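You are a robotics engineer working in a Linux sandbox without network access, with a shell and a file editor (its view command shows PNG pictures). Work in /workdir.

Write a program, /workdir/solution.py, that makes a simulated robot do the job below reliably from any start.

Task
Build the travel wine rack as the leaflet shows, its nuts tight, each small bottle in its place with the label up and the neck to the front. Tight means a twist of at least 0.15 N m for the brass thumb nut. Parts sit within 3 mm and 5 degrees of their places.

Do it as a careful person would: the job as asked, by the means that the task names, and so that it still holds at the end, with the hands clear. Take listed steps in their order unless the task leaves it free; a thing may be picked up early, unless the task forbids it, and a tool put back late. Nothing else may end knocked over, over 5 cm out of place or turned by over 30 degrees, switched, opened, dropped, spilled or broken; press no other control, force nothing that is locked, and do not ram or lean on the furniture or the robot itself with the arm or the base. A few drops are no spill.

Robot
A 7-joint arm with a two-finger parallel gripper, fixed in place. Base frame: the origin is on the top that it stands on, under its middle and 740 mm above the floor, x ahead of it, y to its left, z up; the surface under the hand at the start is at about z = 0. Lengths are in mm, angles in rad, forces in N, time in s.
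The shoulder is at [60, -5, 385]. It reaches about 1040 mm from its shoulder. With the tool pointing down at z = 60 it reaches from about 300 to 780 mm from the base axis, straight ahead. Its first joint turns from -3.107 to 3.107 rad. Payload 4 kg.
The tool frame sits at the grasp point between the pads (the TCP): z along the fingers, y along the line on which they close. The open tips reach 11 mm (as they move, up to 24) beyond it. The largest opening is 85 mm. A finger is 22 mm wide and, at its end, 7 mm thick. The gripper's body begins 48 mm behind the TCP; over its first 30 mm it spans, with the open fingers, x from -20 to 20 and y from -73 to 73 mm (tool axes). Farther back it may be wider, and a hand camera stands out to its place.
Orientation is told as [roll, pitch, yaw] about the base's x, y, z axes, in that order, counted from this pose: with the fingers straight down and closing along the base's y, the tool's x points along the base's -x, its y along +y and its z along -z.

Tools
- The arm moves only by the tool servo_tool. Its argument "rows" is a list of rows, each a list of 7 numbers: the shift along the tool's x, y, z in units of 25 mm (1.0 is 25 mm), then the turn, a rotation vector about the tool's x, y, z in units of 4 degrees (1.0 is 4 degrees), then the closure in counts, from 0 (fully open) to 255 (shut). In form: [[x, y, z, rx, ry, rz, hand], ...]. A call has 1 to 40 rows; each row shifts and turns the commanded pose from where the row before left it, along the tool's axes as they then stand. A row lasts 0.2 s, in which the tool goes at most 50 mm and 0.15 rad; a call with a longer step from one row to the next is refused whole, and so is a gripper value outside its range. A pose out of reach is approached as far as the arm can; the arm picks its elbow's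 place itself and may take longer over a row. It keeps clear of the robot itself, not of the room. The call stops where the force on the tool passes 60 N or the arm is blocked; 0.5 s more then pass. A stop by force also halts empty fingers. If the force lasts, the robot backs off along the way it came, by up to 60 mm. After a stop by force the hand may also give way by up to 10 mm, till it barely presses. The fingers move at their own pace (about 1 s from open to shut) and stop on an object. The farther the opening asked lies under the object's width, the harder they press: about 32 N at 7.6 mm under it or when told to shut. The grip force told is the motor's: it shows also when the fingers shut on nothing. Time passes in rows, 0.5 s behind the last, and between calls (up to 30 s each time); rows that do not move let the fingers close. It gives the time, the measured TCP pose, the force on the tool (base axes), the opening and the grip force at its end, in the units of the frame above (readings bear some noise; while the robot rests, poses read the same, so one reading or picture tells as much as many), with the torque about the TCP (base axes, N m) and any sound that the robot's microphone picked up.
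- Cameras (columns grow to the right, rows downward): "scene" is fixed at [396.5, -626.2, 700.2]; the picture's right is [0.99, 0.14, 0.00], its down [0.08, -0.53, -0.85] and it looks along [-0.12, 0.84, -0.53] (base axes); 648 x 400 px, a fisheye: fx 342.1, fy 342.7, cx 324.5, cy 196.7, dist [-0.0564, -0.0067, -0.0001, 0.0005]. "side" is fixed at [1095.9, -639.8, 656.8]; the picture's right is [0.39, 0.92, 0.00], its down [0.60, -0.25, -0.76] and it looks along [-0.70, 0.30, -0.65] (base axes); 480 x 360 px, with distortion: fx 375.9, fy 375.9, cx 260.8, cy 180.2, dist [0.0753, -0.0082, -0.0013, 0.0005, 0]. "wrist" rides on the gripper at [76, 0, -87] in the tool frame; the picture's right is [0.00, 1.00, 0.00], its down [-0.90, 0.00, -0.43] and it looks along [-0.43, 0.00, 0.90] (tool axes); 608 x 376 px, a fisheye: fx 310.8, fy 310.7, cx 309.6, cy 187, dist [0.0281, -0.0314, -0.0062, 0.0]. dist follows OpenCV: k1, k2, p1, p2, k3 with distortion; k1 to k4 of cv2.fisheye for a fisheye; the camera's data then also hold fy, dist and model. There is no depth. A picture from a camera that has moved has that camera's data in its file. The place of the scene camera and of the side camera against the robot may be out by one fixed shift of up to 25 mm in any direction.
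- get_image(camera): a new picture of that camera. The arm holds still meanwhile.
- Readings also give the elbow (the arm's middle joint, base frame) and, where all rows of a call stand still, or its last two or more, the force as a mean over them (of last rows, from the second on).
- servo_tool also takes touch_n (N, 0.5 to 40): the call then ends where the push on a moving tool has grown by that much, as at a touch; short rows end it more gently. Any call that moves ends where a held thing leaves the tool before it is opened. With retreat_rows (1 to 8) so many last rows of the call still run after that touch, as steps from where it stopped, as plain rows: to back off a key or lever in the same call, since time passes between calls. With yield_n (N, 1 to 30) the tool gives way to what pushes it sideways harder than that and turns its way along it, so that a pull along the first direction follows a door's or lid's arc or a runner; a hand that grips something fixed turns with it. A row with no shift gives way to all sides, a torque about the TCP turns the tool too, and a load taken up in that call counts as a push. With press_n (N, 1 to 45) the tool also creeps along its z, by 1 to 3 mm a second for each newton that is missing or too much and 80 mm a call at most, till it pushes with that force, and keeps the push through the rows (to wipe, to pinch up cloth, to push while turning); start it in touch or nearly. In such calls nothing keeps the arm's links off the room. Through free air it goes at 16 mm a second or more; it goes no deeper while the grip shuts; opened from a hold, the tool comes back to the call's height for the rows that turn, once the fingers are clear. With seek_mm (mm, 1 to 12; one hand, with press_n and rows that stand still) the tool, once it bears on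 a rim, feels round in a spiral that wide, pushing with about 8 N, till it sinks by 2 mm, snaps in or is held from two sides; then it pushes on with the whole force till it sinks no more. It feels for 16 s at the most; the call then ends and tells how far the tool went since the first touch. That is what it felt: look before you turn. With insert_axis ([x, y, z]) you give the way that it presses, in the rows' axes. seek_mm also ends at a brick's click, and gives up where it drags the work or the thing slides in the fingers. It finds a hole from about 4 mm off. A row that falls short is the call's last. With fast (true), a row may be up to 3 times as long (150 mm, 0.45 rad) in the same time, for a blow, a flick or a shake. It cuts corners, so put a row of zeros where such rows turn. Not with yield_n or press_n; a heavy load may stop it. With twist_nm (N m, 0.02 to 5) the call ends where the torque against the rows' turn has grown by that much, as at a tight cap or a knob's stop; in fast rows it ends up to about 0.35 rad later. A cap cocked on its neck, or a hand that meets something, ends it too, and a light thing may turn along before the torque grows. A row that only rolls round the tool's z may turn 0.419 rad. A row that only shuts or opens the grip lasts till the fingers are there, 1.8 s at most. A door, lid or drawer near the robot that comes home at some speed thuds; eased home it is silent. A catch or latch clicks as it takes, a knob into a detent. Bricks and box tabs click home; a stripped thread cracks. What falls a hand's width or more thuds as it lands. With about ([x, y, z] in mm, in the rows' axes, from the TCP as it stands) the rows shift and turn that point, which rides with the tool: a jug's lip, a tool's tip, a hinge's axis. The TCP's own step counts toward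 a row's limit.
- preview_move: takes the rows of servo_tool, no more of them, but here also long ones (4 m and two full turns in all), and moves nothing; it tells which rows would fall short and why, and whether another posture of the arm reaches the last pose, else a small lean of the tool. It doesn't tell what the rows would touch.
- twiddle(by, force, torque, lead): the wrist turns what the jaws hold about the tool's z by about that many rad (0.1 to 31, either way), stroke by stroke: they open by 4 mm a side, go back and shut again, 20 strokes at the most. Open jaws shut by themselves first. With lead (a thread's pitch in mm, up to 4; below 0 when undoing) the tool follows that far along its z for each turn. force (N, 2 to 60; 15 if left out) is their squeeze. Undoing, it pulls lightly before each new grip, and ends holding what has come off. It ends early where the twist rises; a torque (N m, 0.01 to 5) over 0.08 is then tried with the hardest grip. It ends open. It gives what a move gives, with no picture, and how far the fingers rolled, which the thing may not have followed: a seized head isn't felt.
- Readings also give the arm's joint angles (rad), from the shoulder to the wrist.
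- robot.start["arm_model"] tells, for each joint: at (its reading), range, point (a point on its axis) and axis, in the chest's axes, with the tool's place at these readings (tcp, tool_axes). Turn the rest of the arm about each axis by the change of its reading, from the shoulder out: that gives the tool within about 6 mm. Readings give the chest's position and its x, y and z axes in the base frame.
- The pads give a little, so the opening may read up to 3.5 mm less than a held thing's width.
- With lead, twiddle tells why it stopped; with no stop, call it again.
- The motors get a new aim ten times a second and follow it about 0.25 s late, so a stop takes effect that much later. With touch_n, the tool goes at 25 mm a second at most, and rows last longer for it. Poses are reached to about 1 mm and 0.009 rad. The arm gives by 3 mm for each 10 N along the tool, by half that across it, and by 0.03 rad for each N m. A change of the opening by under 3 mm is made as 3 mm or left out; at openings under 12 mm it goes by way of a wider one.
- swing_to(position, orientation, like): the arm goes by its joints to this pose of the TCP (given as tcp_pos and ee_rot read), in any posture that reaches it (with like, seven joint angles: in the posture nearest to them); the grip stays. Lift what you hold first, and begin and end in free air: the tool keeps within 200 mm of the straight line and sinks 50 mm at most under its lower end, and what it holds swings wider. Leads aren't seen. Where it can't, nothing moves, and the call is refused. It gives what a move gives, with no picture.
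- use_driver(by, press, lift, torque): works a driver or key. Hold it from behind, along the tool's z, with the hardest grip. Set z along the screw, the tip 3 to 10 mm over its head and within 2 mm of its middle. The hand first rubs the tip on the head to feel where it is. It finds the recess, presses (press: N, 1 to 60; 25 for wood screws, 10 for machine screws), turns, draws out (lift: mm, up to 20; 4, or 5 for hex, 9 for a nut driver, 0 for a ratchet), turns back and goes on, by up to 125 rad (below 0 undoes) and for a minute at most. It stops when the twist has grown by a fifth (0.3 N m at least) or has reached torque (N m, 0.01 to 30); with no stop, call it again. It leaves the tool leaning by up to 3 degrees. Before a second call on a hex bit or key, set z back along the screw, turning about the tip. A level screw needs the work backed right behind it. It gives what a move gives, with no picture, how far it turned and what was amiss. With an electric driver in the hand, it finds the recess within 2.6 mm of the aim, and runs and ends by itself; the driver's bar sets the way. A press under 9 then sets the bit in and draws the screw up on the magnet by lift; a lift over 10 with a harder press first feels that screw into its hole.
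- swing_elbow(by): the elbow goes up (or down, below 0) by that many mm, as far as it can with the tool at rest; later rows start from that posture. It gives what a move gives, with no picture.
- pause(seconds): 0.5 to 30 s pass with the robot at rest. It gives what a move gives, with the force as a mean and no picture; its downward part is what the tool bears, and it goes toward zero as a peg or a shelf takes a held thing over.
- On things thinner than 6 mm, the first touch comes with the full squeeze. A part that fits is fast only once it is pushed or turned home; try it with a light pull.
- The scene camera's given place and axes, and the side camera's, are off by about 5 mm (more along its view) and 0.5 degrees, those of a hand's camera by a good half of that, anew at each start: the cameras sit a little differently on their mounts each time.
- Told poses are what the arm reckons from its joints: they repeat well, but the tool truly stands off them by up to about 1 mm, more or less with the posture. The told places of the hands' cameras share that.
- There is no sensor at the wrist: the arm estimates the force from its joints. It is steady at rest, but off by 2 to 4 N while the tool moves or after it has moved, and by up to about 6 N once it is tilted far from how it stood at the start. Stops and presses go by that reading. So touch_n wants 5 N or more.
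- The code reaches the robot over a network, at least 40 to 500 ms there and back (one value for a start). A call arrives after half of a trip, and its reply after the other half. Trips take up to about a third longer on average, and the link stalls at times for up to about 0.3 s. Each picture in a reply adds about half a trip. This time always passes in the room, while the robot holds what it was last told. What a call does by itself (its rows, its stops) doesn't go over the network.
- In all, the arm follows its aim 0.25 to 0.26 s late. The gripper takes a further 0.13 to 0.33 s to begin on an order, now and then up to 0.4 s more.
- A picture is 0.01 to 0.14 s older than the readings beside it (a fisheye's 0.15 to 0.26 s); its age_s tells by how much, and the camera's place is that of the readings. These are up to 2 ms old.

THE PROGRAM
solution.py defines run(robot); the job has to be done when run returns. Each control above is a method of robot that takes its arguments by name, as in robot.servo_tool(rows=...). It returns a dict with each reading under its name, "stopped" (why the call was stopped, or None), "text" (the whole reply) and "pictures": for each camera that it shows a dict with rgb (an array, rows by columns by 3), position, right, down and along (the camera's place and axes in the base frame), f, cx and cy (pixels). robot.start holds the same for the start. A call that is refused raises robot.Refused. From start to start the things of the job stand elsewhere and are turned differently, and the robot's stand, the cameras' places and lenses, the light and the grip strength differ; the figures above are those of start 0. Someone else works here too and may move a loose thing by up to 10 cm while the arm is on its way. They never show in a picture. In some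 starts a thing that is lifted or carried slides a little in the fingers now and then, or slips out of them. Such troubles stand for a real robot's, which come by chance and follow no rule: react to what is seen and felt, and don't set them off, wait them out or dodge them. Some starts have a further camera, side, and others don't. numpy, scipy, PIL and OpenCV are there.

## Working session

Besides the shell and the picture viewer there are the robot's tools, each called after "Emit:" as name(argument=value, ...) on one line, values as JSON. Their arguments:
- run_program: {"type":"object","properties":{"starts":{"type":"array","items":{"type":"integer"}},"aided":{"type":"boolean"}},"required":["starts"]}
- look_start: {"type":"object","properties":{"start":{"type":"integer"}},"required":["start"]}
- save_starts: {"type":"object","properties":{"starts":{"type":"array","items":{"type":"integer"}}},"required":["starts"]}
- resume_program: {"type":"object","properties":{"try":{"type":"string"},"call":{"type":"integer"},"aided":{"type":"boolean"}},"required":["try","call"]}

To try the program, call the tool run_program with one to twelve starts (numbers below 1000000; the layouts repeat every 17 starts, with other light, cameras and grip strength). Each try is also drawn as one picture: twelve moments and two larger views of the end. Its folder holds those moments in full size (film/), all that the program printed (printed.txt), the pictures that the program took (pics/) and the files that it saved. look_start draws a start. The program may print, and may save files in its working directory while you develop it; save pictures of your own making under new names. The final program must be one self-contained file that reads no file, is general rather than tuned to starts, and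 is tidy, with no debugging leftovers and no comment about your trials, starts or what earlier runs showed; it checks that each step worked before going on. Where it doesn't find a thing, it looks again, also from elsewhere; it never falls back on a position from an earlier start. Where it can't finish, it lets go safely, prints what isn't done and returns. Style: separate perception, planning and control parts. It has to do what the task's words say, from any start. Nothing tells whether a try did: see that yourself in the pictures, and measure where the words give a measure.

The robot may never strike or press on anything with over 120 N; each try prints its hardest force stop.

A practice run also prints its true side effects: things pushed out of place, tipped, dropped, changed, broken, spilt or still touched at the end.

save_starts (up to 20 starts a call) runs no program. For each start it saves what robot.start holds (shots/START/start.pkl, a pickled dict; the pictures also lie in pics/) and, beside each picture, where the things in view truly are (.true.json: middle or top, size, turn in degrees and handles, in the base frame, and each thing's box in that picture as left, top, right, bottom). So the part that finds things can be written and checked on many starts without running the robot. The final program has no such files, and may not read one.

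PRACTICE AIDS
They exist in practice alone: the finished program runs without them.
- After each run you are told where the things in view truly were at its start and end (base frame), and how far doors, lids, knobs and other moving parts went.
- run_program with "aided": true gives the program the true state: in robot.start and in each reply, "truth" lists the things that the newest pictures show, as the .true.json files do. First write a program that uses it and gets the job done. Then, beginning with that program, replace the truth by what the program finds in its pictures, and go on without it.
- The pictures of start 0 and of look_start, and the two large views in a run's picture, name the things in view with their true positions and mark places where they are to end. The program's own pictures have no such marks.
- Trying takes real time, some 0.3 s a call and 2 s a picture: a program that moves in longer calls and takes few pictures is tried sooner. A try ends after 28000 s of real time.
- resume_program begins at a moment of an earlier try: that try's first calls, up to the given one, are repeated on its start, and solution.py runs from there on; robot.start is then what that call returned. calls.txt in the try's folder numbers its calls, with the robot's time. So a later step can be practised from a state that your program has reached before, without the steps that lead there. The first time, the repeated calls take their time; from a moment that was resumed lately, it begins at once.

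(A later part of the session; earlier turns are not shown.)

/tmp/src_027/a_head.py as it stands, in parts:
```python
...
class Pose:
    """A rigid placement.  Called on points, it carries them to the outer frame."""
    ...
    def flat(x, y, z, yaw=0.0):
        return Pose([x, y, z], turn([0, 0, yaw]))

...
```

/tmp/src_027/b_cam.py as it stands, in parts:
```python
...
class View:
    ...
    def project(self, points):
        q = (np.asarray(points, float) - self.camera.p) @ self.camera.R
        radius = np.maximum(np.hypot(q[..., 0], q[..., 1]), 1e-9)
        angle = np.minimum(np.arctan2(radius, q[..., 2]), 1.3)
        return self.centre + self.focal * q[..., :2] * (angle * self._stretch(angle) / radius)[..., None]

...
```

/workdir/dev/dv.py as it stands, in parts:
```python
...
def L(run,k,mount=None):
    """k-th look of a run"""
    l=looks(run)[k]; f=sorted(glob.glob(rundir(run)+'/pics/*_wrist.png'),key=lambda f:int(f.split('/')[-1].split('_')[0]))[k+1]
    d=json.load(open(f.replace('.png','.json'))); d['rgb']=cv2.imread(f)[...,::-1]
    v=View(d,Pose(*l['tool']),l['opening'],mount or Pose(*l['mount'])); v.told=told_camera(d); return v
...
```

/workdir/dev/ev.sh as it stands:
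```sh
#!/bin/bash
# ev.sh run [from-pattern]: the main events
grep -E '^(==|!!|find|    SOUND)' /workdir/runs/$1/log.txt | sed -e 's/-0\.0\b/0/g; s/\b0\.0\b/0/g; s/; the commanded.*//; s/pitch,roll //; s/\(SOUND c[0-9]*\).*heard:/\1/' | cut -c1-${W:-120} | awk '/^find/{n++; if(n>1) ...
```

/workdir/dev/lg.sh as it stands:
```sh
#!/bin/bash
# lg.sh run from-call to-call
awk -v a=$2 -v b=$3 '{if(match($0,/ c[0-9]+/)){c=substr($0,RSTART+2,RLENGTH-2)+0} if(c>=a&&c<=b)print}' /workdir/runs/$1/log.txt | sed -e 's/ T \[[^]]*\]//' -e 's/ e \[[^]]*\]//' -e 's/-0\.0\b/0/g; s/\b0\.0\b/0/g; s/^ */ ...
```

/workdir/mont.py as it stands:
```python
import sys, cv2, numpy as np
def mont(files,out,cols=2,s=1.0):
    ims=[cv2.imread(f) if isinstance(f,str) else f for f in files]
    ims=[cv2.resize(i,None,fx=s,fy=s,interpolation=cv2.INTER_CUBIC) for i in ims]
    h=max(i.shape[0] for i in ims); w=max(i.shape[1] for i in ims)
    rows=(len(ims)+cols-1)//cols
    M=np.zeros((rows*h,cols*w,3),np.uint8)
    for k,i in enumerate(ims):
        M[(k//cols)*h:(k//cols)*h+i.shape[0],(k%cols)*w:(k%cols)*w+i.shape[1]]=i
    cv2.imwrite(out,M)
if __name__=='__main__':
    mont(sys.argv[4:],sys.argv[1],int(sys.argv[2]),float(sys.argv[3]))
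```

```bash
cd /workdir && for s in 201 206 208 213; do echo "--- $s"; W=150 dev/ev.sh 028_start$s '== DROP' | grep -v 'TAKE rail\|INSPECT' ; done | cut -c1-150
```

```text
--- 201
== DROP spacer [668.1 -205.7 144.0] c361
!! MISHAP c361 dropped
find L85 [668 -206 144] missing  | fallen spacer [716 -215 14 0 1 155] q0.85
find L89 [716 -215 14] missing  | fallen spacer [717 -214 13 0 -0 -25] q0.89 (x2)
== TAKE spacer [668.1 -251.8 5.0 0 0 165.0] to [-118.0 -40.0 46.0 0 0 -165.0] [0 0] c384
    SOUND c403 thud
== DROP spacer [669.5 -257.9 188.3] c404
!! MISHAP c404 dropped
find L97 [670 -258 188] missing  | fallen spacer [717 -215 13 0 -0 155] q0.86 fallen spacer [709 -259 15 0 -8 2] q0.84
find L105 [709 -259 15] missing  | fallen spacer [717 -214 14 0 -0 -25] q0.88 fallen spacer [710 -258 15 0 5 -178] q0.78 (x3)
== TAKE spacer [242.1 -267.0 5.0 0 0 120.0] to [-118.0 -40.0 46.0 0 0 -165.0] [0 0] c437
== TAKE spacer [249.5 -217.2 5.0 0 0 135.0] to [-118.0 40.0 46.0 0 0 -165.0] [0 0] c462
== TAKE fallen spacer [716.8 -213.9 13.8 0 0.5 155.1] to [128.0 -302.5 13.4 0 -0.1 -114.3] [0 0] c487
== TAKE fallen spacer [196.9 -419.7 12.3 0 0 -8.5] to [177.5 -324.7 32.1 -170.7 -89.9 86.4] [-45.0 0] c518
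== TAKE spacer [189.0 -473.3 5.0 0 0 111.5] to [118.0 -40.0 46.0 0 0 -165.0] [0 0] c547
== TAKE fallen spacer [709.8 -257.6 15.4 0 4.8 -177.9] to [128.4 -302.6 13.2 0 -0.1 -114.3] [-5.0 0] c578
== TAKE fallen spacer [196.9 -419.7 12.3 0 0 -8.5] to [177.8 -324.8 32.0 -170.5 -89.9 86.3] [-45.0 0] c606
== TAKE spacer [189.0 -473.3 5.0 0 0 111.5] to [118.0 40.0 46.0 0 0 -165.0] [0 0] c636
== TAKE nut [668.0 -352.3 5.0 0 0 150.0] to [-118.0 -40.0 128.0 0 0 180.0] [0 0] c762
    SOUND c779 thud
== DROP nut [672.5 -348.5 218.8] c780
!! MISHAP c780 dropped
find L177 [672 -348 219] missing  | fallen nut [661 -478 15 0 4 138] q0.94
find L181 [661 -478 15] missing  | fallen nut [661 -477 16 -0 2 136] q0.89 (x2)
== TAKE nut [668.5 -301.6 5.0 0 0 150.0] to [-118.0 -40.0 128.0 0 0 180.0] [0 0] c799
    SOUND c817 thud
== DROP nut [661.0 -302.6 236.6] c818
!! MISHAP c818 dropped
find L189 [661 -303 237] missing  | fallen nut [661 -477 16 -0 2 136] q0.89 fallen nut [670 -415 15 0 1 152] q0.94
find L193 [670 -415 15] missing  | fallen nut [661 -477 16 -0 2 136] q0.89 fallen nut [670 -414 17 0 -1 152] q0.87 (x2)
== TAKE nut [227.9 -366.2 5.0 0 0 165.0] to [-118.0 -40.0 128.0 0 0 180.0] [0 0] c838
!! MISHAP c852 stopped in row 5: the held thing left the tool
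find L200 [227 -366 72] missing  | fallen nut [661 -477 16 -0 2 136] q0.89 fallen nut [670 -414 17 0 -1 152] q0.87
== TAKE nut [226.8 -365.6 5.0 0 0 -165.0] to [-118.0 -40.0 128.0 0 0 180.0] [0 0] c865
!! MISHAP c879 stopped in row 4: the held thing left the tool
find L207 [226 -367 72] missing  | fallen nut [661 -477 16 -0 2 136] q0.89 fallen nut [670 -414 17 0 -1 152] q0.87
== TAKE nut [232.5 -369.6 5.0 0 0 180.0] to [-118.0 -40.0 128.0 0 0 180.0] [0 0] c893
== TAKE nut [234.3 -316.1 5.0 0 0 -165.0] to [-118.0 40.0 128.0 0 0 180.0] [0 0] c926
== TAKE fallen nut [660.7 -477.5 16.2 0 2.2 136.3] to [128.0 -302.8 16.8 0 0.1 65.6] [10.0 0] c955
== TAKE fallen nut [196.9 -419.7 15.5 0 0 -8.5] to [177.4 -325.1 17.3 -153.3 -89.9 68.9] [-45.0 0] c984
== TAKE nut [189.0 -473.3 5.0 0 0 111.5] to [118.0 -40.0 128.0 0 0 180.0] [0 0] c1027
== TAKE fallen nut [669.7 -414.4 16.6 0 -1.4 152.0] to [307.0 157.9 16.0 0.1 0 163.4] [25.0 0] c1060
== TAKE fallen nut [690.7 -463.2 15.5 0 0 90.0] to [124.4 -303.1 17.3 178.0 -89.9 66.9] [45.0 0] c1090
== TAKE nut [196.9 -419.7 5.0 0 0 111.5] to [118.0 40.0 128.0 0 0 180.0] [0 0] c1118
--- 206
== DROP spacer [566.3 -254.1 197.8] c309
!! MISHAP c309 dropped
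find L70 [566 -254 198] missing nut | fallen spacer [589 -298 13 0 1 -62] q0.85
find L82 [610 -280 15] missing  | fallen spacer [589 -298 13 0 0 -62] q0.88 (x4)
== TAKE spacer [569.0 -202.1 5.0 0 0 -135.0] to [-118.0 -40.0 46.0 0 0 15.0] [0 0] c356
== DROP spacer [567.1 -208.8 141.1] c376
!! MISHAP c376 dropped
find L90 [567 -209 141] missing nut | fallen spacer [589 -297 13 0 -1 -62] q0.86 fallen spacer [595 -215 13 0 -1 151] q0.85
find L106 [614 -299 16] missing  | fallen spacer [589 -298 13 0 0 -63] q0.87 fallen spacer [595 -215 14 0 0 -29] q0.90 (x5)
== TAKE spacer [132.1 -262.7 5.0 0 0 105.0] to [-118.0 -40.0 46.0 0 0 15.0] [0 0] c435
== TAKE spacer [133.6 -212.5 5.0 0 0 105.0] to [-118.0 40.0 46.0 0 0 15.0] [-8.0 0] c465
== TAKE yellow bottle [635.1 -270.8 29.5 0 0 89.3] to [-72.1 434.7 30.1 0.1 0 0.3] [-6.0 0] c491
== TAKE fallen spacer [589.0 -297.8 12.9 0 0.2 -62.6] to [-210.2 316.1 12.8 0 -0.1 90.3] [-5.0 0] c515
== TAKE fallen spacer [105.7 -419.3 12.3 0 0 -1.6] to [-264.2 315.7 31.6 163.5 -89.9 -58.2] [-45.0 0] c542
== TAKE spacer [104.3 -473.4 5.0 0 0 88.4] to [118.0 -40.0 46.0 0 0 90.0] [0 0] c570
    SOUND c585 thud stopped in row 11: the held thing left the tool
!! MISHAP c585 stopped in row 11: the held thing left the tool
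find L142 [343 -352 246] missing spacer | fallen spacer [595 -215 14 0 0 -29] q0.90
find L150 [130 -338 5] missing  | fallen spacer [595 -215 14 0 0 -29] q0.90 (x3)
== TAKE spacer [365.5 -341.7 5.0 0 0 15.0] to [118.0 -40.0 46.0 0 0 105.0] [-16.0 0] c622
== TAKE fallen spacer [595.0 -214.8 13.6 0 -0.1 151.3] to [-208.4 316.7 12.8 0.1 -0.1 90.0] [-5.0 0] c655
== TAKE fallen spacer [105.7 -419.3 12.3 0 0 -1.6] to [-262.4 316.5 31.5 147.7 -89.9 -42.7] [-45.0 0] c684
== TAKE spacer [104.3 -473.4 5.0 0 0 88.4] to [118.0 40.0 46.0 0 0 15.0] [0 0] c713
== TAKE nut [569.1 -352.2 5.0 0 0 135.0] to [-118.0 -40.0 128.0 0 0 0] [0 0] c831
    SOUND c850 thud
== DROP nut [570.9 -346.0 236.3] c851
!! MISHAP c851 dropped
find L201 [571 -346 236] missing  | fallen nut [555 -359 16 0 -2 114] q0.88
find L205 [555 -359 16] missing  | fallen nut [554 -359 17 0 -1 114] q0.90 (x2)
== TAKE nut [129.1 -362.7 5.0 0 0 15.0] to [-118.0 -40.0 128.0 0 0 0] [0 0] c875
!! MISHAP c882 the nut is not where it was
find L211 [129 -363 5] missing  | fallen nut [554 -359 17 0 -1 114] q0.90
== TAKE nut [32.4 -383.9 5.0 0 0 135.0] to [-118.0 -40.0 128.0 0 0 0] [0 0] c894
    SOUND c909 thud
== DROP nut [28.5 -385.1 231.0] c910
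!! MISHAP c910 dropped
find L219 [28 -385 231] missing  | fallen nut [554 -359 17 0 -1 114] q0.90 fallen nut [98 -401 16 0 -3 145] q0.87
find L223 [98 -401 16] missing  | fallen nut [554 -359 17 0 -1 114] q0.90 fallen nut [98 -401 16 0 -1 148] q0.85 (x2)
== TAKE nut [569.1 -302.3 5.0 0 0 165.0] to [-118.0 -40.0 128.0 0 0 0] [-4.0 0] c933
== TAKE nut [131.1 -312.7 5.0 0 0 15.0] to [-118.0 40.0 128.0 0 0 0] [0 0] c963
== TAKE fallen nut [554.4 -358.5 16.7 0 -1.3 114.2] to [-239.5 -169.4 16.4 0 0.1 -13.4] [0 0] c988
== TAKE fallen nut [591.2 -463.5 15.5 0 0 74.9] to [-209.3 377.1 17.4 139.1 -89.9 -49.0] [45.0 0] c1016
== TAKE nut [45.8 -417.7 5.0 0 0 88.4] to [118.0 -40.0 128.0 0 0 0] [0 0] c1050
== TAKE fallen nut [98.1 -400.8 16.4 0 -1.1 147.5] to [-238.8 -169.0 16.5 0 0.1 -13.6] [0 0] c1077
== TAKE fallen nut [591.2 -463.5 15.5 0 0 74.9] to [-207.3 317.4 17.4 142.4 -89.9 -52.5] [45.0 0] c1108
== TAKE nut [105.7 -419.3 5.0 0 0 103.4] to [118.0 40.0 128.0 0 0 0] [0 0] c1138
--- 208
== DROP spacer [506.2 222.5 142.1] c265
!! MISHAP c265 dropped
find L67 [506 222 142] missing  | fallen spacer [553 215 13 0 -1 142] q0.91
find L71 [553 215 13] missing  | fallen spacer [554 215 13 -0 0 142] q0.91 (x2)
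== TAKE spacer [544.9 188.6 5.0 0 0 -165.0] to [-118.0 -40.0 46.0 0 0 150.0] [-4.0 0] c290
    SOUND c306 thud
== DROP spacer [541.7 192.3 157.9] c307
!! MISHAP c307 dropped
find L79 [542 192 158] missing  | fallen spacer [556 216 13 0 0 141] q0.91 fallen spacer [519 215 15 0 -5 64] q0.81
find L87 [519 215 15] missing  | fallen spacer [555 216 13 0 -1 141] q0.90 fallen spacer [519 215 15 0 -5 64] q0.73 (x3)
== TAKE spacer [246.2 -105.8 5.0 0 0 150.0] to [-118.0 -40.0 46.0 0 0 150.0] [-8.0 0] c346
== TAKE spacer [209.3 -72.2 5.0 0 0 150.0] to [-118.0 40.0 46.0 0 0 150.0] [-16.0 0] c376
== TAKE yellow bottle [605.1 222.2 29.5 0 0 134.9] to [403.8 -100.0 28.9 0 0 90.0] [0 -3.0] c401
== TAKE fallen spacer [555.4 216.2 13.5 0 -0.6 140.9] to [211.9 -238.5 11.8 0 0 60.0] [0 0] c425
== TAKE fallen spacer [671.4 93.5 12.3 0 0 104.9] to [212.0 -292.5 30.4 -70.9 -90.0 -49.1] [40.0 0] c452
== TAKE spacer [709.5 55.2 5.0 0 0 179.9] to [118.0 -40.0 46.0 0 0 165.0] [0 0] c480
== TAKE fallen spacer [519.2 215.4 14.9 0 4.8 -115.7] to [211.3 -239.5 11.8 0 0 -120.1] [5.0 0] c510
!! MISHAP c518 the fingers met something beside the fallen spacer
find L126 [519 215 15] missing  | fallen spacer [519 215 15 -0 -2 66] q0.84
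find L130 [519 215 15] missing  | fallen spacer [518 217 13 0 0 -114] q0.85 (x2)
== TAKE fallen spacer [517.6 216.6 13.5 0 -0.1 66.2] to [211.3 -239.5 11.8 0 0 -120.1] [-5.0 0] c542
!! MISHAP c558 the fallen spacer is not where it was
find L137 [518 217 13] missing  | fallen spacer [522 215 15 0 -3 -113] q0.84
find L141 [522 215 15] missing  | fallen spacer [521 215 13 0 -1 67] q0.82 (x2)
== TAKE fallen spacer [520.6 214.8 13.1 0 -0.5 66.9] to [211.3 -239.5 11.8 0 0 -120.1] [-5.0 0] c583
!! MISHAP c590 the fingers met something beside the fallen spacer
find L147 [521 215 13] missing  | fallen spacer [522 215 14 0 1 67] q0.83
find L151 [522 215 14] missing  | fallen spacer [521 215 14 0 -0 67] q0.83 (x2)
== TAKE fallen spacer [520.8 214.8 13.7 0 0.3 -113.2] to [211.3 -239.5 11.8 0 0 59.9] [-5.0 0] c614
== TAKE fallen spacer [671.4 93.5 12.3 0 0 104.9] to [211.2 -293.5 30.5 -68.7 -90.0 -51.5] [40.0 0] c649
== TAKE spacer [709.5 55.2 5.0 0 0 179.9] to [118.0 40.0 46.0 0 0 165.0] [0 0] c677
== TAKE nut [584.5 152.0 5.0 0 0 -165.0] to [-118.0 -40.0 128.0 0 0 180.0] [-4.0 0] c792
    SOUND c810 thud
== DROP nut [580.3 152.3 210.7] c811
!! MISHAP c811 dropped
find L196 [580 152 211] missing  | fallen nut [598 120 17 0 1 151] q0.89
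find L200 [598 120 17] missing  | fallen nut [599 120 17 0 3 152] q0.92 (x2)
== TAKE nut [620.3 117.3 5.0 0 0 180.0] to [-118.0 -40.0 128.0 0 0 180.0] [-4.0 0] c836
    SOUND c852 thud
== DROP nut [619.1 111.6 217.8] c853
!! MISHAP c853 dropped
find L208 [619 112 218] missing  | fallen nut [616 116 16 0 9 170] q0.82 fallen nut [594 122 16 0 15 159] q0.81
find L216 [594 122 16] missing  | fallen nut [615 116 17 0 18 171] q0.75 fallen nut [594 122 17 0 19 159] q0.85 (x3)
== TAKE nut [319.5 -173.7 5.0 0 0 -135.0] to [-118.0 -40.0 128.0 0 0 180.0] [-4.0 0] c888
== TAKE nut [283.0 -139.5 5.0 0 0 -150.0] to [-118.0 40.0 128.0 0 0 180.0] [-12.0 0] c920
== TAKE fallen nut [615.4 115.6 17.0 0 17.8 171.3] to [212.1 -292.4 15.2 0 0 60.0] [-5.0 0] c946
== TAKE fallen nut [709.5 55.2 15.5 0 0 104.9] to [-245.0 -237.4 15.9 -99.5 -90.0 -78.0] [45.0 0] c972
== TAKE nut [346.8 -228.4 5.0 0 0 137.3] to [118.0 -40.0 128.0 0 0 180.0] [0 0] c1000
== TAKE fallen nut [594.0 122.2 16.6 0 18.7 158.7] to [209.8 -294.5 15.2 0 0 59.5] [-5.0 0] c1028
== TAKE fallen nut [709.5 55.2 15.5 0 0 104.9] to [-246.8 -235.7 15.9 -101.7 -90.0 -76.3] [45.0 0] c1056
== TAKE nut [346.8 -228.4 5.0 0 0 137.3] to [118.0 40.0 128.0 0 0 180.0] [0 0] c1087
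--- 213
== DROP spacer [566.8 -247.5 139.4] c370
!! MISHAP c370 dropped
find L83 [567 -248 139] missing  | fallen spacer [595 -255 30 -0 -54 -7] q0.84
find L87 [595 -255 30] missing  | fallen spacer [596 -255 31 0 -54 -8] q0.82 (x2)
== TAKE spacer [568.2 -201.9 5.0 0 0 165.0] to [-118.0 -40.0 46.0 0 0 15.0] [0 0] c398
!! MISHAP c413 stopped in row 5: the held thing left the tool
find L94 [568 -201 97] missing  | fallen spacer [595 -215 13 0 -0 149] q0.84 fallen spacer [595 -255 31 -0 -55 -7] q0.81
find L102 [595 -255 31] missing  | fallen spacer [594 -215 13 0 -1 -31] q0.72 fallen spacer [596 -255 31 -0 -54 -8] q0.79 (x3)
== TAKE spacer [153.5 -264.5 5.0 0 0 105.0] to [-118.0 -40.0 46.0 0 0 15.0] [0 0] c450
    SOUND c467 thud
== DROP spacer [151.6 -279.2 167.7] c468
!! MISHAP c468 dropped
find L110 [152 -279 168] missing  | fallen spacer [594 -215 13 0 -1 -31] q0.72 fallen spacer [596 -255 31 -0 -54 -8] q0.79 fallen spacer [167 -311 11 
find L114 [167 -311 11] missing  | fallen spacer [594 -215 13 0 -1 -31] q0.72 fallen spacer [596 -255 31 -0 -54 -8] q0.79 fallen spacer [168 -311 16 0
== TAKE spacer [154.8 -214.4 5.0 0 0 120.0] to [-118.0 -40.0 46.0 0 0 15.0] [-4.0 0] c491
== TAKE fallen spacer [594.3 -214.5 12.8 0 1.2 148.8] to [-289.2 215.0 12.6 0.1 0.1 113.7] [0 0] c523
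== TAKE fallen spacer [65.4 -418.5 12.3 0 0 -2.3] to [-338.6 193.2 31.5 66.0 -89.8 62.7] [-45.0 0] c547
== TAKE spacer [63.4 -472.6 5.0 0 0 87.8] to [-118.0 40.0 46.0 0 0 15.0] [0 0] c579
!! MISHAP c596 stopped in row 4: the held thing left the tool
find L138 [61 -476 98] missing  | fallen spacer [596 -255 31 -0 -54 -8] q0.79 fallen spacer [168 -311 16 0 -12 -66] q0.69
== TAKE spacer [61.7 -470.0 5.0 0 0 90.0] to [-118.0 40.0 46.0 0 0 15.0] [0 0] c609
== TAKE fallen spacer [595.7 -255.1 31.5 0 -53.5 -7.8] to [-339.8 192.4 31.4 50.7 -89.8 63.3] [-70.0 0] c659
== TAKE spacer [63.4 -472.6 5.0 0 0 87.8] to [118.0 -40.0 46.0 0 0 90.0] [0 0] c690
== TAKE fallen spacer [167.7 -310.8 15.7 0 -11.9 -66.2] to [-288.4 215.1 12.5 -0.1 -0.1 -66.0] [-25.0 0] c721
== TAKE fallen spacer [65.4 -418.5 12.3 0 0 -2.3] to [-337.8 193.0 31.3 64.3 -89.9 64.7] [-45.0 0] c750
== TAKE spacer [63.4 -472.6 5.0 0 0 87.8] to [118.0 40.0 46.0 0 0 90.0] [0 0] c776
== TAKE nut [568.5 -351.8 5.0 0 0 135.0] to [-118.0 -40.0 128.0 0 0 0] [0 0] c895
    SOUND c912 thud
== DROP nut [572.3 -351.9 231.7] c913
!! MISHAP c913 dropped
find L202 [572 -352 232] missing  | fallen nut [555 -322 16 0 1 -59] q0.90
find L206 [555 -322 16] missing  | fallen nut [555 -322 17 0 0 -61] q0.81 (x2)
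== TAKE nut [568.6 -301.4 5.0 0 0 -135.0] to [-118.0 -40.0 128.0 0 0 0] [0 0] c936
    SOUND c957 thud
== DROP nut [566.3 -297.3 215.1] c958
!! MISHAP c958 dropped
find L214 [566 -297 215] missing  | fallen nut [553 -324 15 0 -1 -62] q0.88
find L218 [553 -324 15] missing  | fallen nut [554 -324 17 0 0 -63] q0.86 (x2)
== TAKE nut [579.6 -279.3 5.0 0 0 150.0] to [-118.0 -40.0 128.0 0 0 0] [0 0] c980
!! MISHAP c995 stopped in row 5: the held thing left the tool
find L225 [580 -278 72] missing  | fallen nut [553 -324 15 -0 -2 -61] q0.88
find L229 [553 -324 15] missing  | fallen nut [554 -323 17 0 1 -62] q0.82 (x2)
== TAKE nut [580.3 -274.3 5.0 0 0 150.0] to [-118.0 -40.0 128.0 0 0 0] [0 0] c1021
== TAKE nut [149.4 -364.3 5.0 0 0 15.0] to [-118.0 40.0 128.0 0 0 0] [0 0] c1048
== TAKE nut [150.7 -315.0 5.0 0 0 30.0] to [118.0 -40.0 128.0 0 0 180.0] [0 0] c1077
== TAKE fallen nut [553.8 -323.3 16.9 0 0.5 -62.5] to [-291.7 214.0 16.3 -0.1 -0.1 -65.9] [0 0] c1108
== TAKE fallen nut [65.4 -418.5 15.5 0 0 -2.3] to [-45.4 -383.9 17.7 145.3 -89.9 61.1] [-45.0 0] c1139
== TAKE nut [710.5 -462.8 5.0 0 0 150.2] to [118.0 40.0 128.0 0 0 -165.0] [16.0 0] c1168
```

```bash
cd /workdir && W=150 dev/lg.sh 028_start201 487 550; ls runs/028_start201 | head -30; grep -i -n "drop" runs/028_start201/*.txt | grep -v "^runs/028_start201/log" | head -20
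```

```text
== TAKE fallen spacer [716.8 -213.9 13.8 0 0.5 155.1] to [128.0 -302.5 13.4 0 -0.1 -114.3] pitch,roll [0 0] c487
L119  fallen spacer [-0.3 0.2 -0.1 0 0 0.1] q0.98 bore0.6 flank1.0 foot0.9 top1.0
L120  fallen spacer [0.1 0.3 0.1 0 0 -0.2] q0.97 bore0.6 flank1.0 foot1.0 top1.0
>to c493 t957 [717.3 -214.2 32.0] F [0.4 0.9 2.4] w 22.5 g0 el18 J [-0.10 -0.16] -0.12 
land4 c499 t968 [716.6 -214.2 32.6] F [-1.0 -1.1 0.7] w 22.5 g0 el19 J [-0.10 -0.16] -0.12 
L121  fallen spacer [0 1.0 -0.1 0 0 -0.1] q0.82 bore0.5 flank0.8 foot1.0 top1.0
grip0 c501 t970 [716.6 -214.2 32.6] F [-1.0 -1.0 0.7] w 14.0 g20 el19 J [-0.10 -0.16] -0.12 
L122 HELD fallen spacer [0 -0.8 0.1 0 0.2 0.1] q0.92 bore0.5 flank1.0 foot1.0 top1.0
L123 HELD fallen spacer [0.4 0 -0.7 0 -0.3 0] q0.92 bore0.5 flank1.0 foot1.0 top1.0
>to c507 t982 [197.5 -419.7 39.2] F [0.2 1.5 0.9] w 14.0 g21 el33 J [-0.12 0.89] 1.11 
z 19.7
L124 HELD fallen spacer [0.3 0 -0.6 0 -0.7 -0.2] q0.92 bore0.5 flank1.0 foot1.0 top1.0
land4 c515 t996 [197.1 -419.3 35.9] F [1.0 -0.1 -0.4] w 14.0 g21 el34 J [-0.12 0.90] 1.12 
>to c516 t998 [197.3 -419.3 32.7] F [0.9 1.1 1.9] w 14.0 g21 el34 J [-0.12 0.89] 1.12 r 7: touch
z 12.6
grip23 c517 t999 [197.3 -419.3 32.6] F [0.9 1.0 1.4] w 23.2 g0 el34 J [-0.12 0.89] 1.12 
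== TAKE fallen spacer [196.9 -419.7 12.3 0 0 -8.5] to [177.5 -324.7 32.1 -170.7 -89.9 86.4] pitch,roll [-45.0 0] c518
L125  fallen spacer [0.2 0.3 0 0 0 0.1] q0.86 bore0.7 flank0.8 foot1.0 top1.0
L126  fallen spacer [0.2 0.1 0 0 0 -0.2] q0.90 bore0.7 flank0.9 foot1.0 top1.0
>to c524 t1014 [222.3 -423.0 31.7] F [0.5 -1.0 0.9] w 23.2 g0 el3 J [0.02 0.44] 0.73 
land0 c525 t1016 [222.5 -423.2 32.0] F [0.5 -1.0 0.9] w 23.2 g0 el2 J [0.02 0.44] 0.73 
L127  fallen spacer [-0.8 -0.3 0.2 0 0 0] q0.87 bore0.2 flank0.9 foot1.0 top1.0
grip0 c527 t1018 [222.5 -423.2 32.0] F [0.4 -1.1 0.9] w 14.0 g21 el3 J [0.02 0.44] 0.73 
L128 HELD fallen spacer [6.2 -0.1 1.6 0 -1.1 -0.2] q0.92 bore0.7 foot1.0 top1.0
L129 HELD fallen spacer [0.2 0 0 0 -0.1 0] q0.90 bore0.7 foot1.0 top1.0
>to c536 t1034 [205.1 -468.5 60.8] F [0 -1.9 2.7] w 14.0 g21 el68 J [0.32 -2.40] -1.92 
z 40.6
L130 HELD fallen spacer [0.1 0 0 0 0 0.2] q0.93 bore0.7 foot1.0 top1.0
land4 c544 t1048 [205.6 -468.1 56.6] F [1.6 -4.2 15.0] w 14.0 g21 el70 J [0.33 -2.39] -1.92 
>to c545 t1049 [205.4 -468.0 56.3] F [-0.2 -1.3 2.4] w 14.0 g20 el71 J [0.33 -2.39] -1.92 r 5: touch
z 36.2
grip23 c546 t1051 [205.5 -468.1 56.2] F [0 -1.4 2.3] w 23.2 g0 el71 J [0.33 -2.39] -1.92 
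== TAKE spacer [189.0 -473.3 5.0 0 0 111.5] to [118.0 -40.0 46.0 0 0 -165.0] pitch,roll [0 0] c547
calls.txt
ck0074.pkl
ck0111.pkl
ck0155.pkl
ck0185.pkl
ck0213.pkl
ck0238.pkl
ck0271.pkl
ck0298.pkl
ck0342.pkl
ck0384.pkl
ck0437.pkl
ck0462.pkl
ck0487.pkl
ck0518.pkl
ck0547.pkl
ck0578.pkl
ck0606.pkl
ck0636.pkl
ck0682.pkl
ck0715.pkl
ck0762.pkl
ck0799.pkl
ck0838.pkl
ck0865.pkl
ck0893.pkl
ck0926.pkl
ck0955.pkl
ck0984.pkl
ck1027.pkl
runs/028_start201/printed.txt:1:Trying again: dropped.
runs/028_start201/printed.txt:2:Trying again: dropped.
runs/028_start201/printed.txt:3:Trying again: dropped.
runs/028_start201/printed.txt:4:Trying again: dropped.
```

```bash
cd /workdir && W=150 dev/lg.sh 028_start206 515 572; ls runs | tr '\n' ' '
```

```text
== TAKE fallen spacer [589.0 -297.8 12.9 0 0.2 -62.6] to [-210.2 316.1 12.8 0 -0.1 90.3] pitch,roll [-5.0 0] c515
L126  fallen spacer [0.1 0 0 0 0 0.3] q0.98 flank1.0 foot0.9
L127  fallen spacer [0.1 0 0 0 0 -0.3] q1.00 flank1.0 foot1.0
>to c521 t1035 [590.5 -295.9 27.6] F [0.9 2.2 0.9] w 59.6 g0 el29 J [-0.13 0.81] 0.96 
land4 c527 t1047 [590.8 -296.7 28.6] F [0.6 1.9 -0.2] w 59.6 g0 el28 J [-0.13 0.81] 0.95 
L128  fallen spacer [-0.1 0 0 0 0 -0.2] q0.98 flank1.0 foot1.0
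grip0 c529 t1049 [591.2 -297.1 28.7] F [1.8 1.4 -0.5] w 52.0 g30 el28 J [-0.13 0.81] 0.96 
L129 HELD fallen spacer [0 -0.5 -0.6 0 0.3 -0.1] q0.98 flank1.0
L130 HELD fallen spacer [0 -1.2 -1.9 0 0.4 -0.3] q1.00 flank1.0
>to c535 t1062 [106.0 -422.5 39.4] F [0.7 1.7 1.5] w 52.0 g31 el38 J [0.20 0.18] -0.13 
z 21.2
L131 HELD fallen spacer [0 -1.1 -1.2 0 0 -0.1] q1.00 flank1.0
land1 c539 t1068 [105.9 -424.3 36.2] F [-0.5 1.4 -0.7] w 52.0 g30 el38 J [0.20 0.18] -0.13 
>to c540 t1070 [105.8 -424.5 29.0] F [1.3 1.4 3.0] w 52.0 g30 el37 J [0.19 0.19] -0.13 
z 9.6
grip60 c541 t1072 [105.7 -424.5 28.1] F [1.3 2.2 0.3] w 59.6 g0 el37 J [0.19 0.19] -0.13 
== TAKE fallen spacer [105.7 -419.3 12.3 0 0 -1.6] to [-264.2 315.7 31.6 163.5 -89.9 -58.2] pitch,roll [-45.0 0] c542
L132  fallen spacer [0 -3.2 -0.1 0 0 0.7] q0.89 bore0.6 flank0.9 foot1.0 top1.0
L133  fallen spacer [0 0.1 -0.1 0 0 0] q0.87 bore0.7 flank0.8 foot1.0 top1.0
>to c548 t1088 [130.8 -423.7 31.4] F [1.7 0.5 0.6] w 22.9 g0 el41 J [0.20 0.52] 0.95 
land2 c551 t1094 [131.1 -422.9 31.8] F [1.8 -0.3 0.2] w 22.9 g0 el41 J [0.20 0.52] 0.96 
L134  fallen spacer [-1.1 0.3 0.1 0 0 -0.1] q0.88 bore0.1 flank1.0 foot1.0 top1.0
grip0 c553 t1096 [131.2 -422.9 31.8] F [1.3 -0.6 0.1] w 14.0 g31 el41 J [0.20 0.52] 0.96 
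L135 HELD fallen spacer [5.9 -0.2 1.3 0 -1.0 -0.4] q0.87 bore0.6 foot1.0 top1.0
L136 HELD fallen spacer [0.3 -0.1 0.1 0 0 0] q0.92 bore0.8 foot1.0 top1.0
>to c562 t1113 [121.1 -468.7 60.4] F [0.1 -0.1 -0.2] w 13.7 g31 el72 J [0.33 -2.42] -1.91 
z 39.8
L137 HELD fallen spacer [-1.3 0.1 -0.4 0 0.2 0] q0.89 bore0.6 foot1.0 top1.0
land2 c567 t1121 [122.2 -469.0 57.0] F [-0.3 0.8 1.0] w 13.7 g30 el71 J [0.33 -2.43] -1.91 
>to c568 t1123 [122.5 -469.0 56.9] F [-0.4 1.2 1.1] w 13.7 g31 el71 J [0.33 -2.43] -1.91 r 5: touch
z 35.1
grip23 c569 t1124 [122.5 -468.9 56.8] F [-0.5 1.0 0.8] w 23.2 g0 el70 J [0.33 -2.43] -1.91 
== TAKE spacer [104.3 -473.4 5.0 0 0 88.4] to [118.0 -40.0 46.0 0 0 90.0] pitch,roll [0 0] c570
002_start1 003_start0 004_start0 005_start0 006_start0 007_start0 008_start0 009_start0 010_start0 011_start0 012_start21 012_start23 012_start25 012_start26 012_start27 012_start29 012_start30 012_start33 013_start37 013_start38 014_start38 015_start0 016_start102 016_start103 016_start104 016_start105 016_start106 016_start107 016_start108 016_start109 016_start110 016_start111 016_start112 016_start113 017_start38 018_start124 018_start129 019_start0 020_start120 020_start122 020_start123 020_start126 020_start127 020_start130 020_start131 020_start132 020_start133 020_start134 020_start135 020_start146 021_start0 022_start1 022_start20 022_start44 023_start1 024_start0 025_start1 026_start1 027_start200 027_start201 027_start202 027_start203 027_start204 027_start205 027_start206 027_start207 027_start208 027_start209 027_start210 027_start211 028_start201 028_start206 028_start208 028_start213 
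```

```bash
cd /workdir && for p in "201 358 363" "201 777 782" "206 306 311" "206 848 853" "208 262 267" "208 808 813" "213 910 915"; do set -- $p; echo "-- $1"; sed -n "$2,$3p" runs/028_start$1/calls.txt | cut -c1-140; done
```

```text
-- 201
358 684.5 s servo_tool
359 686.2 s servo_tool
360 687.6 s servo_tool
361 689.0 s servo_tool
362 690.8 s servo_tool
363 692.4 s servo_tool
-- 201
777 1454.9 s servo_tool
778 1457.2 s servo_tool
779 1458.4 s servo_tool
780 1460.0 s servo_tool
781 1463.6 s servo_tool
782 1465.0 s servo_tool
-- 206
306 594.5 s servo_tool
307 596.1 s servo_tool
308 597.6 s servo_tool
309 599.7 s servo_tool
310 601.2 s servo_tool
311 602.8 s servo_tool
-- 206
848 1638.1 s servo_tool
849 1640.4 s servo_tool
850 1641.9 s servo_tool
851 1643.9 s servo_tool
852 1647.9 s servo_tool
853 1649.1 s swing_elbow
-- 208
262 549.8 s servo_tool
263 551.5 s servo_tool
264 553.0 s servo_tool
265 554.9 s servo_tool
266 556.4 s servo_tool
267 558.1 s servo_tool
-- 208
808 1701.2 s servo_tool
809 1703.9 s servo_tool
810 1705.2 s servo_tool
811 1706.9 s servo_tool
812 1708.3 s servo_tool
813 1710.1 s servo_tool
-- 213
910 1696.5 s servo_tool
911 1698.9 s servo_tool
912 1700.3 s servo_tool
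913 1701.9 s servo_tool
914 1705.7 s servo_tool
915 1706.7 s servo_tool
```

```bash
cd /workdir && W=150 dev/lg.sh 028_start201 984 1030 | grep -v "^L1\|^L2" ; echo; W=150 dev/lg.sh 028_start201 1090 1120; echo;  W=150 dev/lg.sh 028_start208 510 600 | grep -v "^find"
```

```text
== TAKE fallen nut [196.9 -419.7 15.5 0 0 -8.5] to [177.4 -325.1 17.3 -153.3 -89.9 68.9] pitch,roll [-45.0 0] c984
>to c993 t1880 [208.2 -421.6 31.4] F [1.8 -1.2 0.6] w 28.8 g0 el8 J [-0.01 0.41] 0.75 
land4 c999 t1892 [208.4 -422.0 31.4] F [1.1 -0.9 0.6] w 28.8 g0 el7 J [-0.01 0.42] 0.75 
land2 c1003 t1898 [206.9 -420.0 31.2] F [0.4 -0.6 0] w 28.8 g0 el7 J [0.00 0.43] 0.83 
land1 c1006 t1902 [209.5 -422.5 31.9] F [-0.4 0.1 0.2] w 28.8 g0 el7 J [-0.00 0.42] 0.74 
grip0 c1008 t1903 [209.5 -422.5 31.9] F [-0.4 0 0.4] w 20.8 g21 el7 J [-0.00 0.42] 0.74 
>to c1017 t1920 [204.0 -467.5 40.3] F [0.6 -1.1 3.0] w 20.8 g20 el74 J [0.34 -2.40] -1.92 
z 24.5
land4 c1024 t1932 [203.9 -467.9 37.5] F [0.5 -1.4 1.3] w 20.8 g21 el69 J [0.33 -2.39] -1.90 
>to c1025 t1934 [204.1 -468.2 30.3] F [0.6 -0.1 4.5] w 20.8 g21 el71 J [0.33 -2.39] -1.90 
z 12.9
grip29 c1026 t1935 [203.8 -467.8 29.8] F [0.3 0.1 5.3] w 28.8 g0 el71 J [0.33 -2.40] -1.90 
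== TAKE nut [189.0 -473.3 5.0 0 0 111.5] to [118.0 -40.0 128.0 0 0 180.0] pitch,roll [0 0] c1027

== TAKE fallen nut [690.7 -463.2 15.5 0 0 90.0] to [124.4 -303.1 17.3 178.0 -89.9 66.9] pitch,roll [45.0 0] c1090
L246  fallen nut [-2.1 -0.7 -0.1 0 0 -1.3] q0.98 dome1.0 flank1.0 foot1.0
L247  fallen nut [0 0.1 -0.1 0 0 1.4] q1.00 dome1.0 flank1.0 foot1.0
>to c1097 t2063 [692.7 -450.5 32.4] F [0.7 -2.1 1.0] w 28.8 g0 el38 J [0.33 -1.72] -1.22 
land4 c1102 t2072 [691.2 -450.2 31.5] F [1.0 -2.1 1.6] w 28.8 g0 el38 J [0.34 -1.72] -1.22 
L248  fallen nut [0.3 0.1 0 0 0 0.6] q0.86 dome1.0 flank0.5 foot1.0
grip0 c1104 t2074 [691.2 -450.2 31.6] F [1.1 -2.1 1.8] w 21.2 g21 el39 J [0.34 -1.72] -1.21 
L249 HELD fallen nut [-0.4 0.5 -1.5 0 -2.7 -0.2] q1.00 dome1.0 foot1.0
L250 HELD fallen nut [0 0 -0.1 0 0.6 -1.2] q1.00 dome1.0 foot1.0
>to c1111 t2086 [213.9 -422.1 40.3] F [0.1 -0.7 1.5] w 21.2 g20 el32 J [-0.13 0.37] 0.75 
z 24.4
L251 HELD fallen nut [0 0.1 0 0 0 0.3] q1.00 dome1.0 foot1.0
land1 c1115 t2092 [214.1 -421.9 35.7] F [0.6 0.1 0.7] w 21.2 g21 el32 J [-0.12 0.37] 0.76 
>to c1116 t2094 [214.2 -422.1 31.8] F [0.4 0.2 2.5] w 21.2 g21 el31 J [-0.12 0.37] 0.75 r 7: touch
z 15.9
grip29 c1117 t2096 [214.2 -422.1 31.8] F [0.5 0 2.1] w 29.2 g0 el31 J [-0.12 0.37] 0.75 
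== TAKE nut [196.9 -419.7 5.0 0 0 111.5] to [118.0 40.0 128.0 0 0 180.0] pitch,roll [0 0] c1118
L252  nut [-0.9 -2.1 0 0 0 0] q0.98 dome1.0 flank1.0 foot1.0
L253  nut [0.4 0.1 0 0 0 0] q1.00 dome1.0 flank1.0 foot1.0

== TAKE fallen spacer [519.2 215.4 14.9 0 4.8 -115.7] to [211.3 -239.5 11.8 0 0 -120.1] pitch,roll [5.0 0] c510
L124  fallen spacer [-0.3 -1.8 0 0 0 1.9] q0.90 flank0.9 foot0.7
L125  fallen spacer [0.7 -0.2 -0.2 0 0 0] q0.84 bore0.8 flank1.0 foot0.8 top0.2
>to c518 t1072 [517.7 218.0 42.6] F [-0.9 -3.1 0] w 22.1 g1 el35 J [0.19 -2.18] -2.43 r 10: touch
!! MISHAP c518 the fingers met something beside the fallen spacer
grip23 c519 t1073 [518.0 218.1 42.8] F [-0.6 -3.2 0] w 22.1 g0 el35 J [0.19 -2.18] -2.43 
L129  purple bottle [-2.7 1.2 2.9 0 0 1.9] q0.91 body0.8 cap1.0 collar0.9 crown1.0 heel0.6 label01.0 label10.9 seam1.0
L129  nut [-0.5 3.7 1.6 0 0 0] q1.00 dome1.0 flank1.0 foot1.0
L129  nut [-1.2 4.2 1.7 0 0 0] q1.00 dome1.0 flank1.0 foot1.0
== TAKE fallen spacer [517.6 216.6 13.5 0 -0.1 66.2] to [211.3 -239.5 11.8 0 0 -120.1] pitch,roll [-5.0 0] c542
L134  fallen spacer [0.3 -0.1 0 0 0 0.1] q0.96 bore0.8 flank1.0 foot0.9 top1.0
L135  fallen spacer [0.3 0.3 -0.1 0 0 -0.3] q0.96 bore0.5 flank1.0 foot1.0 top1.0
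>to c551 t1160 [522.8 231.4 32.8] F [-1.9 -2.0 0.6] w 23.5 g1 el32 J [-0.12 0.48] 0.66 
land4 c557 t1172 [524.0 230.9 32.7] F [-2.0 -1.5 0.7] w 23.3 g0 el32 J [-0.12 0.47] 0.66 
L136  fallen spacer [-1.3 -0.3 0.1 0 0 0.8] q0.50 bore0.4 flank0.6 foot0.3 top0.4
!! MISHAP c558 the fallen spacer is not where it was
grip23 c559 t1173 [524.0 230.9 32.7] F [-2.1 -1.7 0.6] w 23.3 g0 el32 J [-0.12 0.47] 0.66 
L140  purple bottle [-3.4 1.5 2.6 0 0 2.6] q0.89 body0.7 cap1.0 collar1.0 crown1.0 heel0.6 label01.0 label11.0 seam0.9
L140  nut [-1.5 3.4 1.5 0 0 0] q0.99 dome1.0 flank1.0 foot1.0
L140  nut [-1.7 4.5 1.6 0 0 0] q0.99 dome1.0 flank0.9 foot1.0
== TAKE fallen spacer [520.6 214.8 13.1 0 -0.5 66.9] to [211.3 -239.5 11.8 0 0 -120.1] pitch,roll [-5.0 0] c583
L145  fallen spacer [0.3 0.2 0 0 0 0.1] q0.96 bore0.7 flank1.0 foot0.9 top1.0
L146  fallen spacer [0 -0.3 0 0 0 0] q0.97 bore0.5 flank1.0 foot1.0 top1.0
>to c590 t1261 [526.5 229.6 40.4] F [-0.3 -1.5 0.3] w 23.3 g0 el9 J [0.07 0.70] 0.68 r 10: touch
!! MISHAP c590 the fingers met something beside the fallen spacer
grip23 c591 t1262 [526.1 229.1 40.3] F [-1.1 -0.8 0.5] w 23.5 g1 el8 J [0.07 0.70] 0.68 
```

```bash
cd /workdir && cat dev/dv.py | head -60; ls runs/028_start208/pics | wc -l; ls runs/028_start208/pics | sed -n '240,246p'
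```

```text
import sys,glob,json,time; sys.path.insert(0,'/workdir'); sys.path.insert(0,'/workdir/dev')
from mont import mont
for f in sorted(glob.glob('/workdir/src/[a-z]_*.py')): exec(compile(open(f).read(),f,'exec'))
np.set_printoptions(precision=2,suppress=True,linewidth=170)
M0=np.array([-1.04,-2.27,-2.11,-5.19e-3,.73e-3,2.37e-3])
CAMT=Pose([76,0,-87.],np.array([[0,1,0],[-.9026,0,-.4305],[-.4305,0,.9026]]).T)
def LV(f,mount=M0,opening=85.3):
    d=json.load(open(f.replace('.png','.json'))); d['rgb']=cv2.imread(f)[...,::-1]
    return View(d,told_camera(d)@CAMT.inverse,opening,CAMT.nudged(mount))
def V(run,n,**k): return LV(glob.glob(f'/workdir/runs/{run:03d}_*/pics/{n:03d}_wrist.png')[0],**k)
def rundir(run): return glob.glob(f'/workdir/runs/{run[0]:03d}_start{run[1]}' if isinstance(run,tuple) else f'/workdir/runs/{run:03d}_*')[0]
def looks(run): return [json.loads(l) for l in open(rundir(run)+'/looks.txt')]
def L(run,k,mount=None):
    """k-th look of a run"""
    l=looks(run)[k]; f=sorted(glob.glob(rundir(run)+'/pics/*_wrist.png'),key=lambda f:int(f.split('/')[-1].split('_')[0]))[k+1]
    d=json.load(open(f.replace('.png','.json'))); d['rgb']=cv2.imread(f)[...,::-1]
    v=View(d,Pose(*l['tool']),l['opening'],mount or Pose(*l['mount'])); v.told=told_camera(d); return v
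def draw(view,items,s=2,crop=None,mask=False):
    im=cv2.resize(view.rgb[...,::-1],None,fx=s,fy=s,interpolation=cv2.INTER_CUBIC)
    if mask: im[cv2.resize((~view.free).astype(np.uint8),None,fx=s,fy=s,interpolation=0)>0,2]//=3
    allp=[]
    for shape,pose in items:
        for e in shape(pose.inverse(view.camera.p)):
            P=(view.project(pose(e.points))+.5)*s-.5; allp.append(P)
            for u in P: cv2.circle(im,(int(round(u[0])),int(round(u[1]))),1 if s>2.5 else 0,(255,0,255),-1)
    if crop:
        c=np.concatenate(allp).mean(0); im=cv2.getRectSubPix(im,(crop,crop),(float(c[0]),float(c[1])))
    return im
def ps(p): return np.concatenate([p.p,np.degrees(Rotation.from_matrix(p.R).as_euler('xyz'))])
def bytag(shape,views,pose):
    """median edge offset in mm-ish per tag, outward positive"""
    o={}
    for v in views:
        p=Probes(v,shape(pose.inverse(v.camera.p)),pose,5.)
        if not p.count: continue
        off,s=p.peaks(2.5); sc=np.linalg.norm(pose(p.points)-v.camera.p,axis=1)/310
        for t,a,b,c,d,j in zip(p.tags,off,s,p.outward,sc,p.slopes):
            if b>4: o.setdefault(str(t),[]).append(a*c*d if c else a/j[0] if abs(j[0])>.3 else np.nan)
    return {k:(round(float(np.nanmedian(v)),2),len(v)) for k,v in o.items()}

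def layout(s):
    th={}
    for f in glob.glob(f'/workdir/shots/{s%17}/pics/*.true.json'):
        for t in json.load(open(f))['things']: th[(t['name'],tuple(t['centre']))]=t
    P=[]
    for t in th.values():
        n=t['name']; x,y,z=t['centre']; w=np.radians(t['yaw'])
        if 'base' in n: rack=Part(BASE,Pose.flat(x,y,0,w))
        elif 'bottle' in n: P.append(Part(BOTTLES,Pose.flat(x,y,29.5,w+np.pi/2),n.split()[1].split('-')[0]))
        elif 'rail' in n: P.append(Part(RAILS,Pose.flat(x,y,5,w)))
        elif 'spacer' in n: P.append(Part(SPACERS,Pose.flat(x,y,5,w)))
    S=[p for p in P if p.kind is SPACERS]
    for a in S:
        for b in S:
            d=b.pose.p-a.pose.p
            if 40<np.linalg.norm(d)<60 and d@a.pose.R[:,1]<0: P+=[Part(NUTS,b.pose.shifted(-50*k*a.pose.R[:,1])) for k in (1,2)]
    return rack,P

import pickle,re
KINDS={k.name:k for k in (BASE,*STANDING,*FALLEN.values())}
542
345_wrist.png
348_wrist.json
348_wrist.png
360_wrist.json
360_wrist.png
363_wrist.json
363_wrist.png
```

```bash
cd /workdir && cat > /tmp/p.py <<'EOF'
exec(open('/workdir/dev/dv.py').read())
ims=[]
for k in (124,130,131,134):
    v=L((28,208),k)
    peg=Pose.flat(510,223.6,5)
    im=cv2.resize(v.rgb[...,::-1],None,fx=3,fy=3,interpolation=cv2.INTER_CUBIC)
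    for z in range(0,41,10):
        u=(v.project(peg([0,0,z])[None])[0]+.5)*3-.5
        cv2.circle(im,(int(u[0]),int(u[1])),2,(255,0,255),-1)
    c=(v.project(peg([0,0,15])[None])[0]+.5)*3
    ims.append(cv2.getRectSubPix(im,(400,400),(float(c[0]),float(c[1]))))
cv2.imwrite('v/m.png',np.vstack([np.hstack(ims[:2]),np.hstack(ims[2:])]))
EOF
OMP_NUM_THREADS=1 python3 /tmp/p.py
```

```text
(no output)
```

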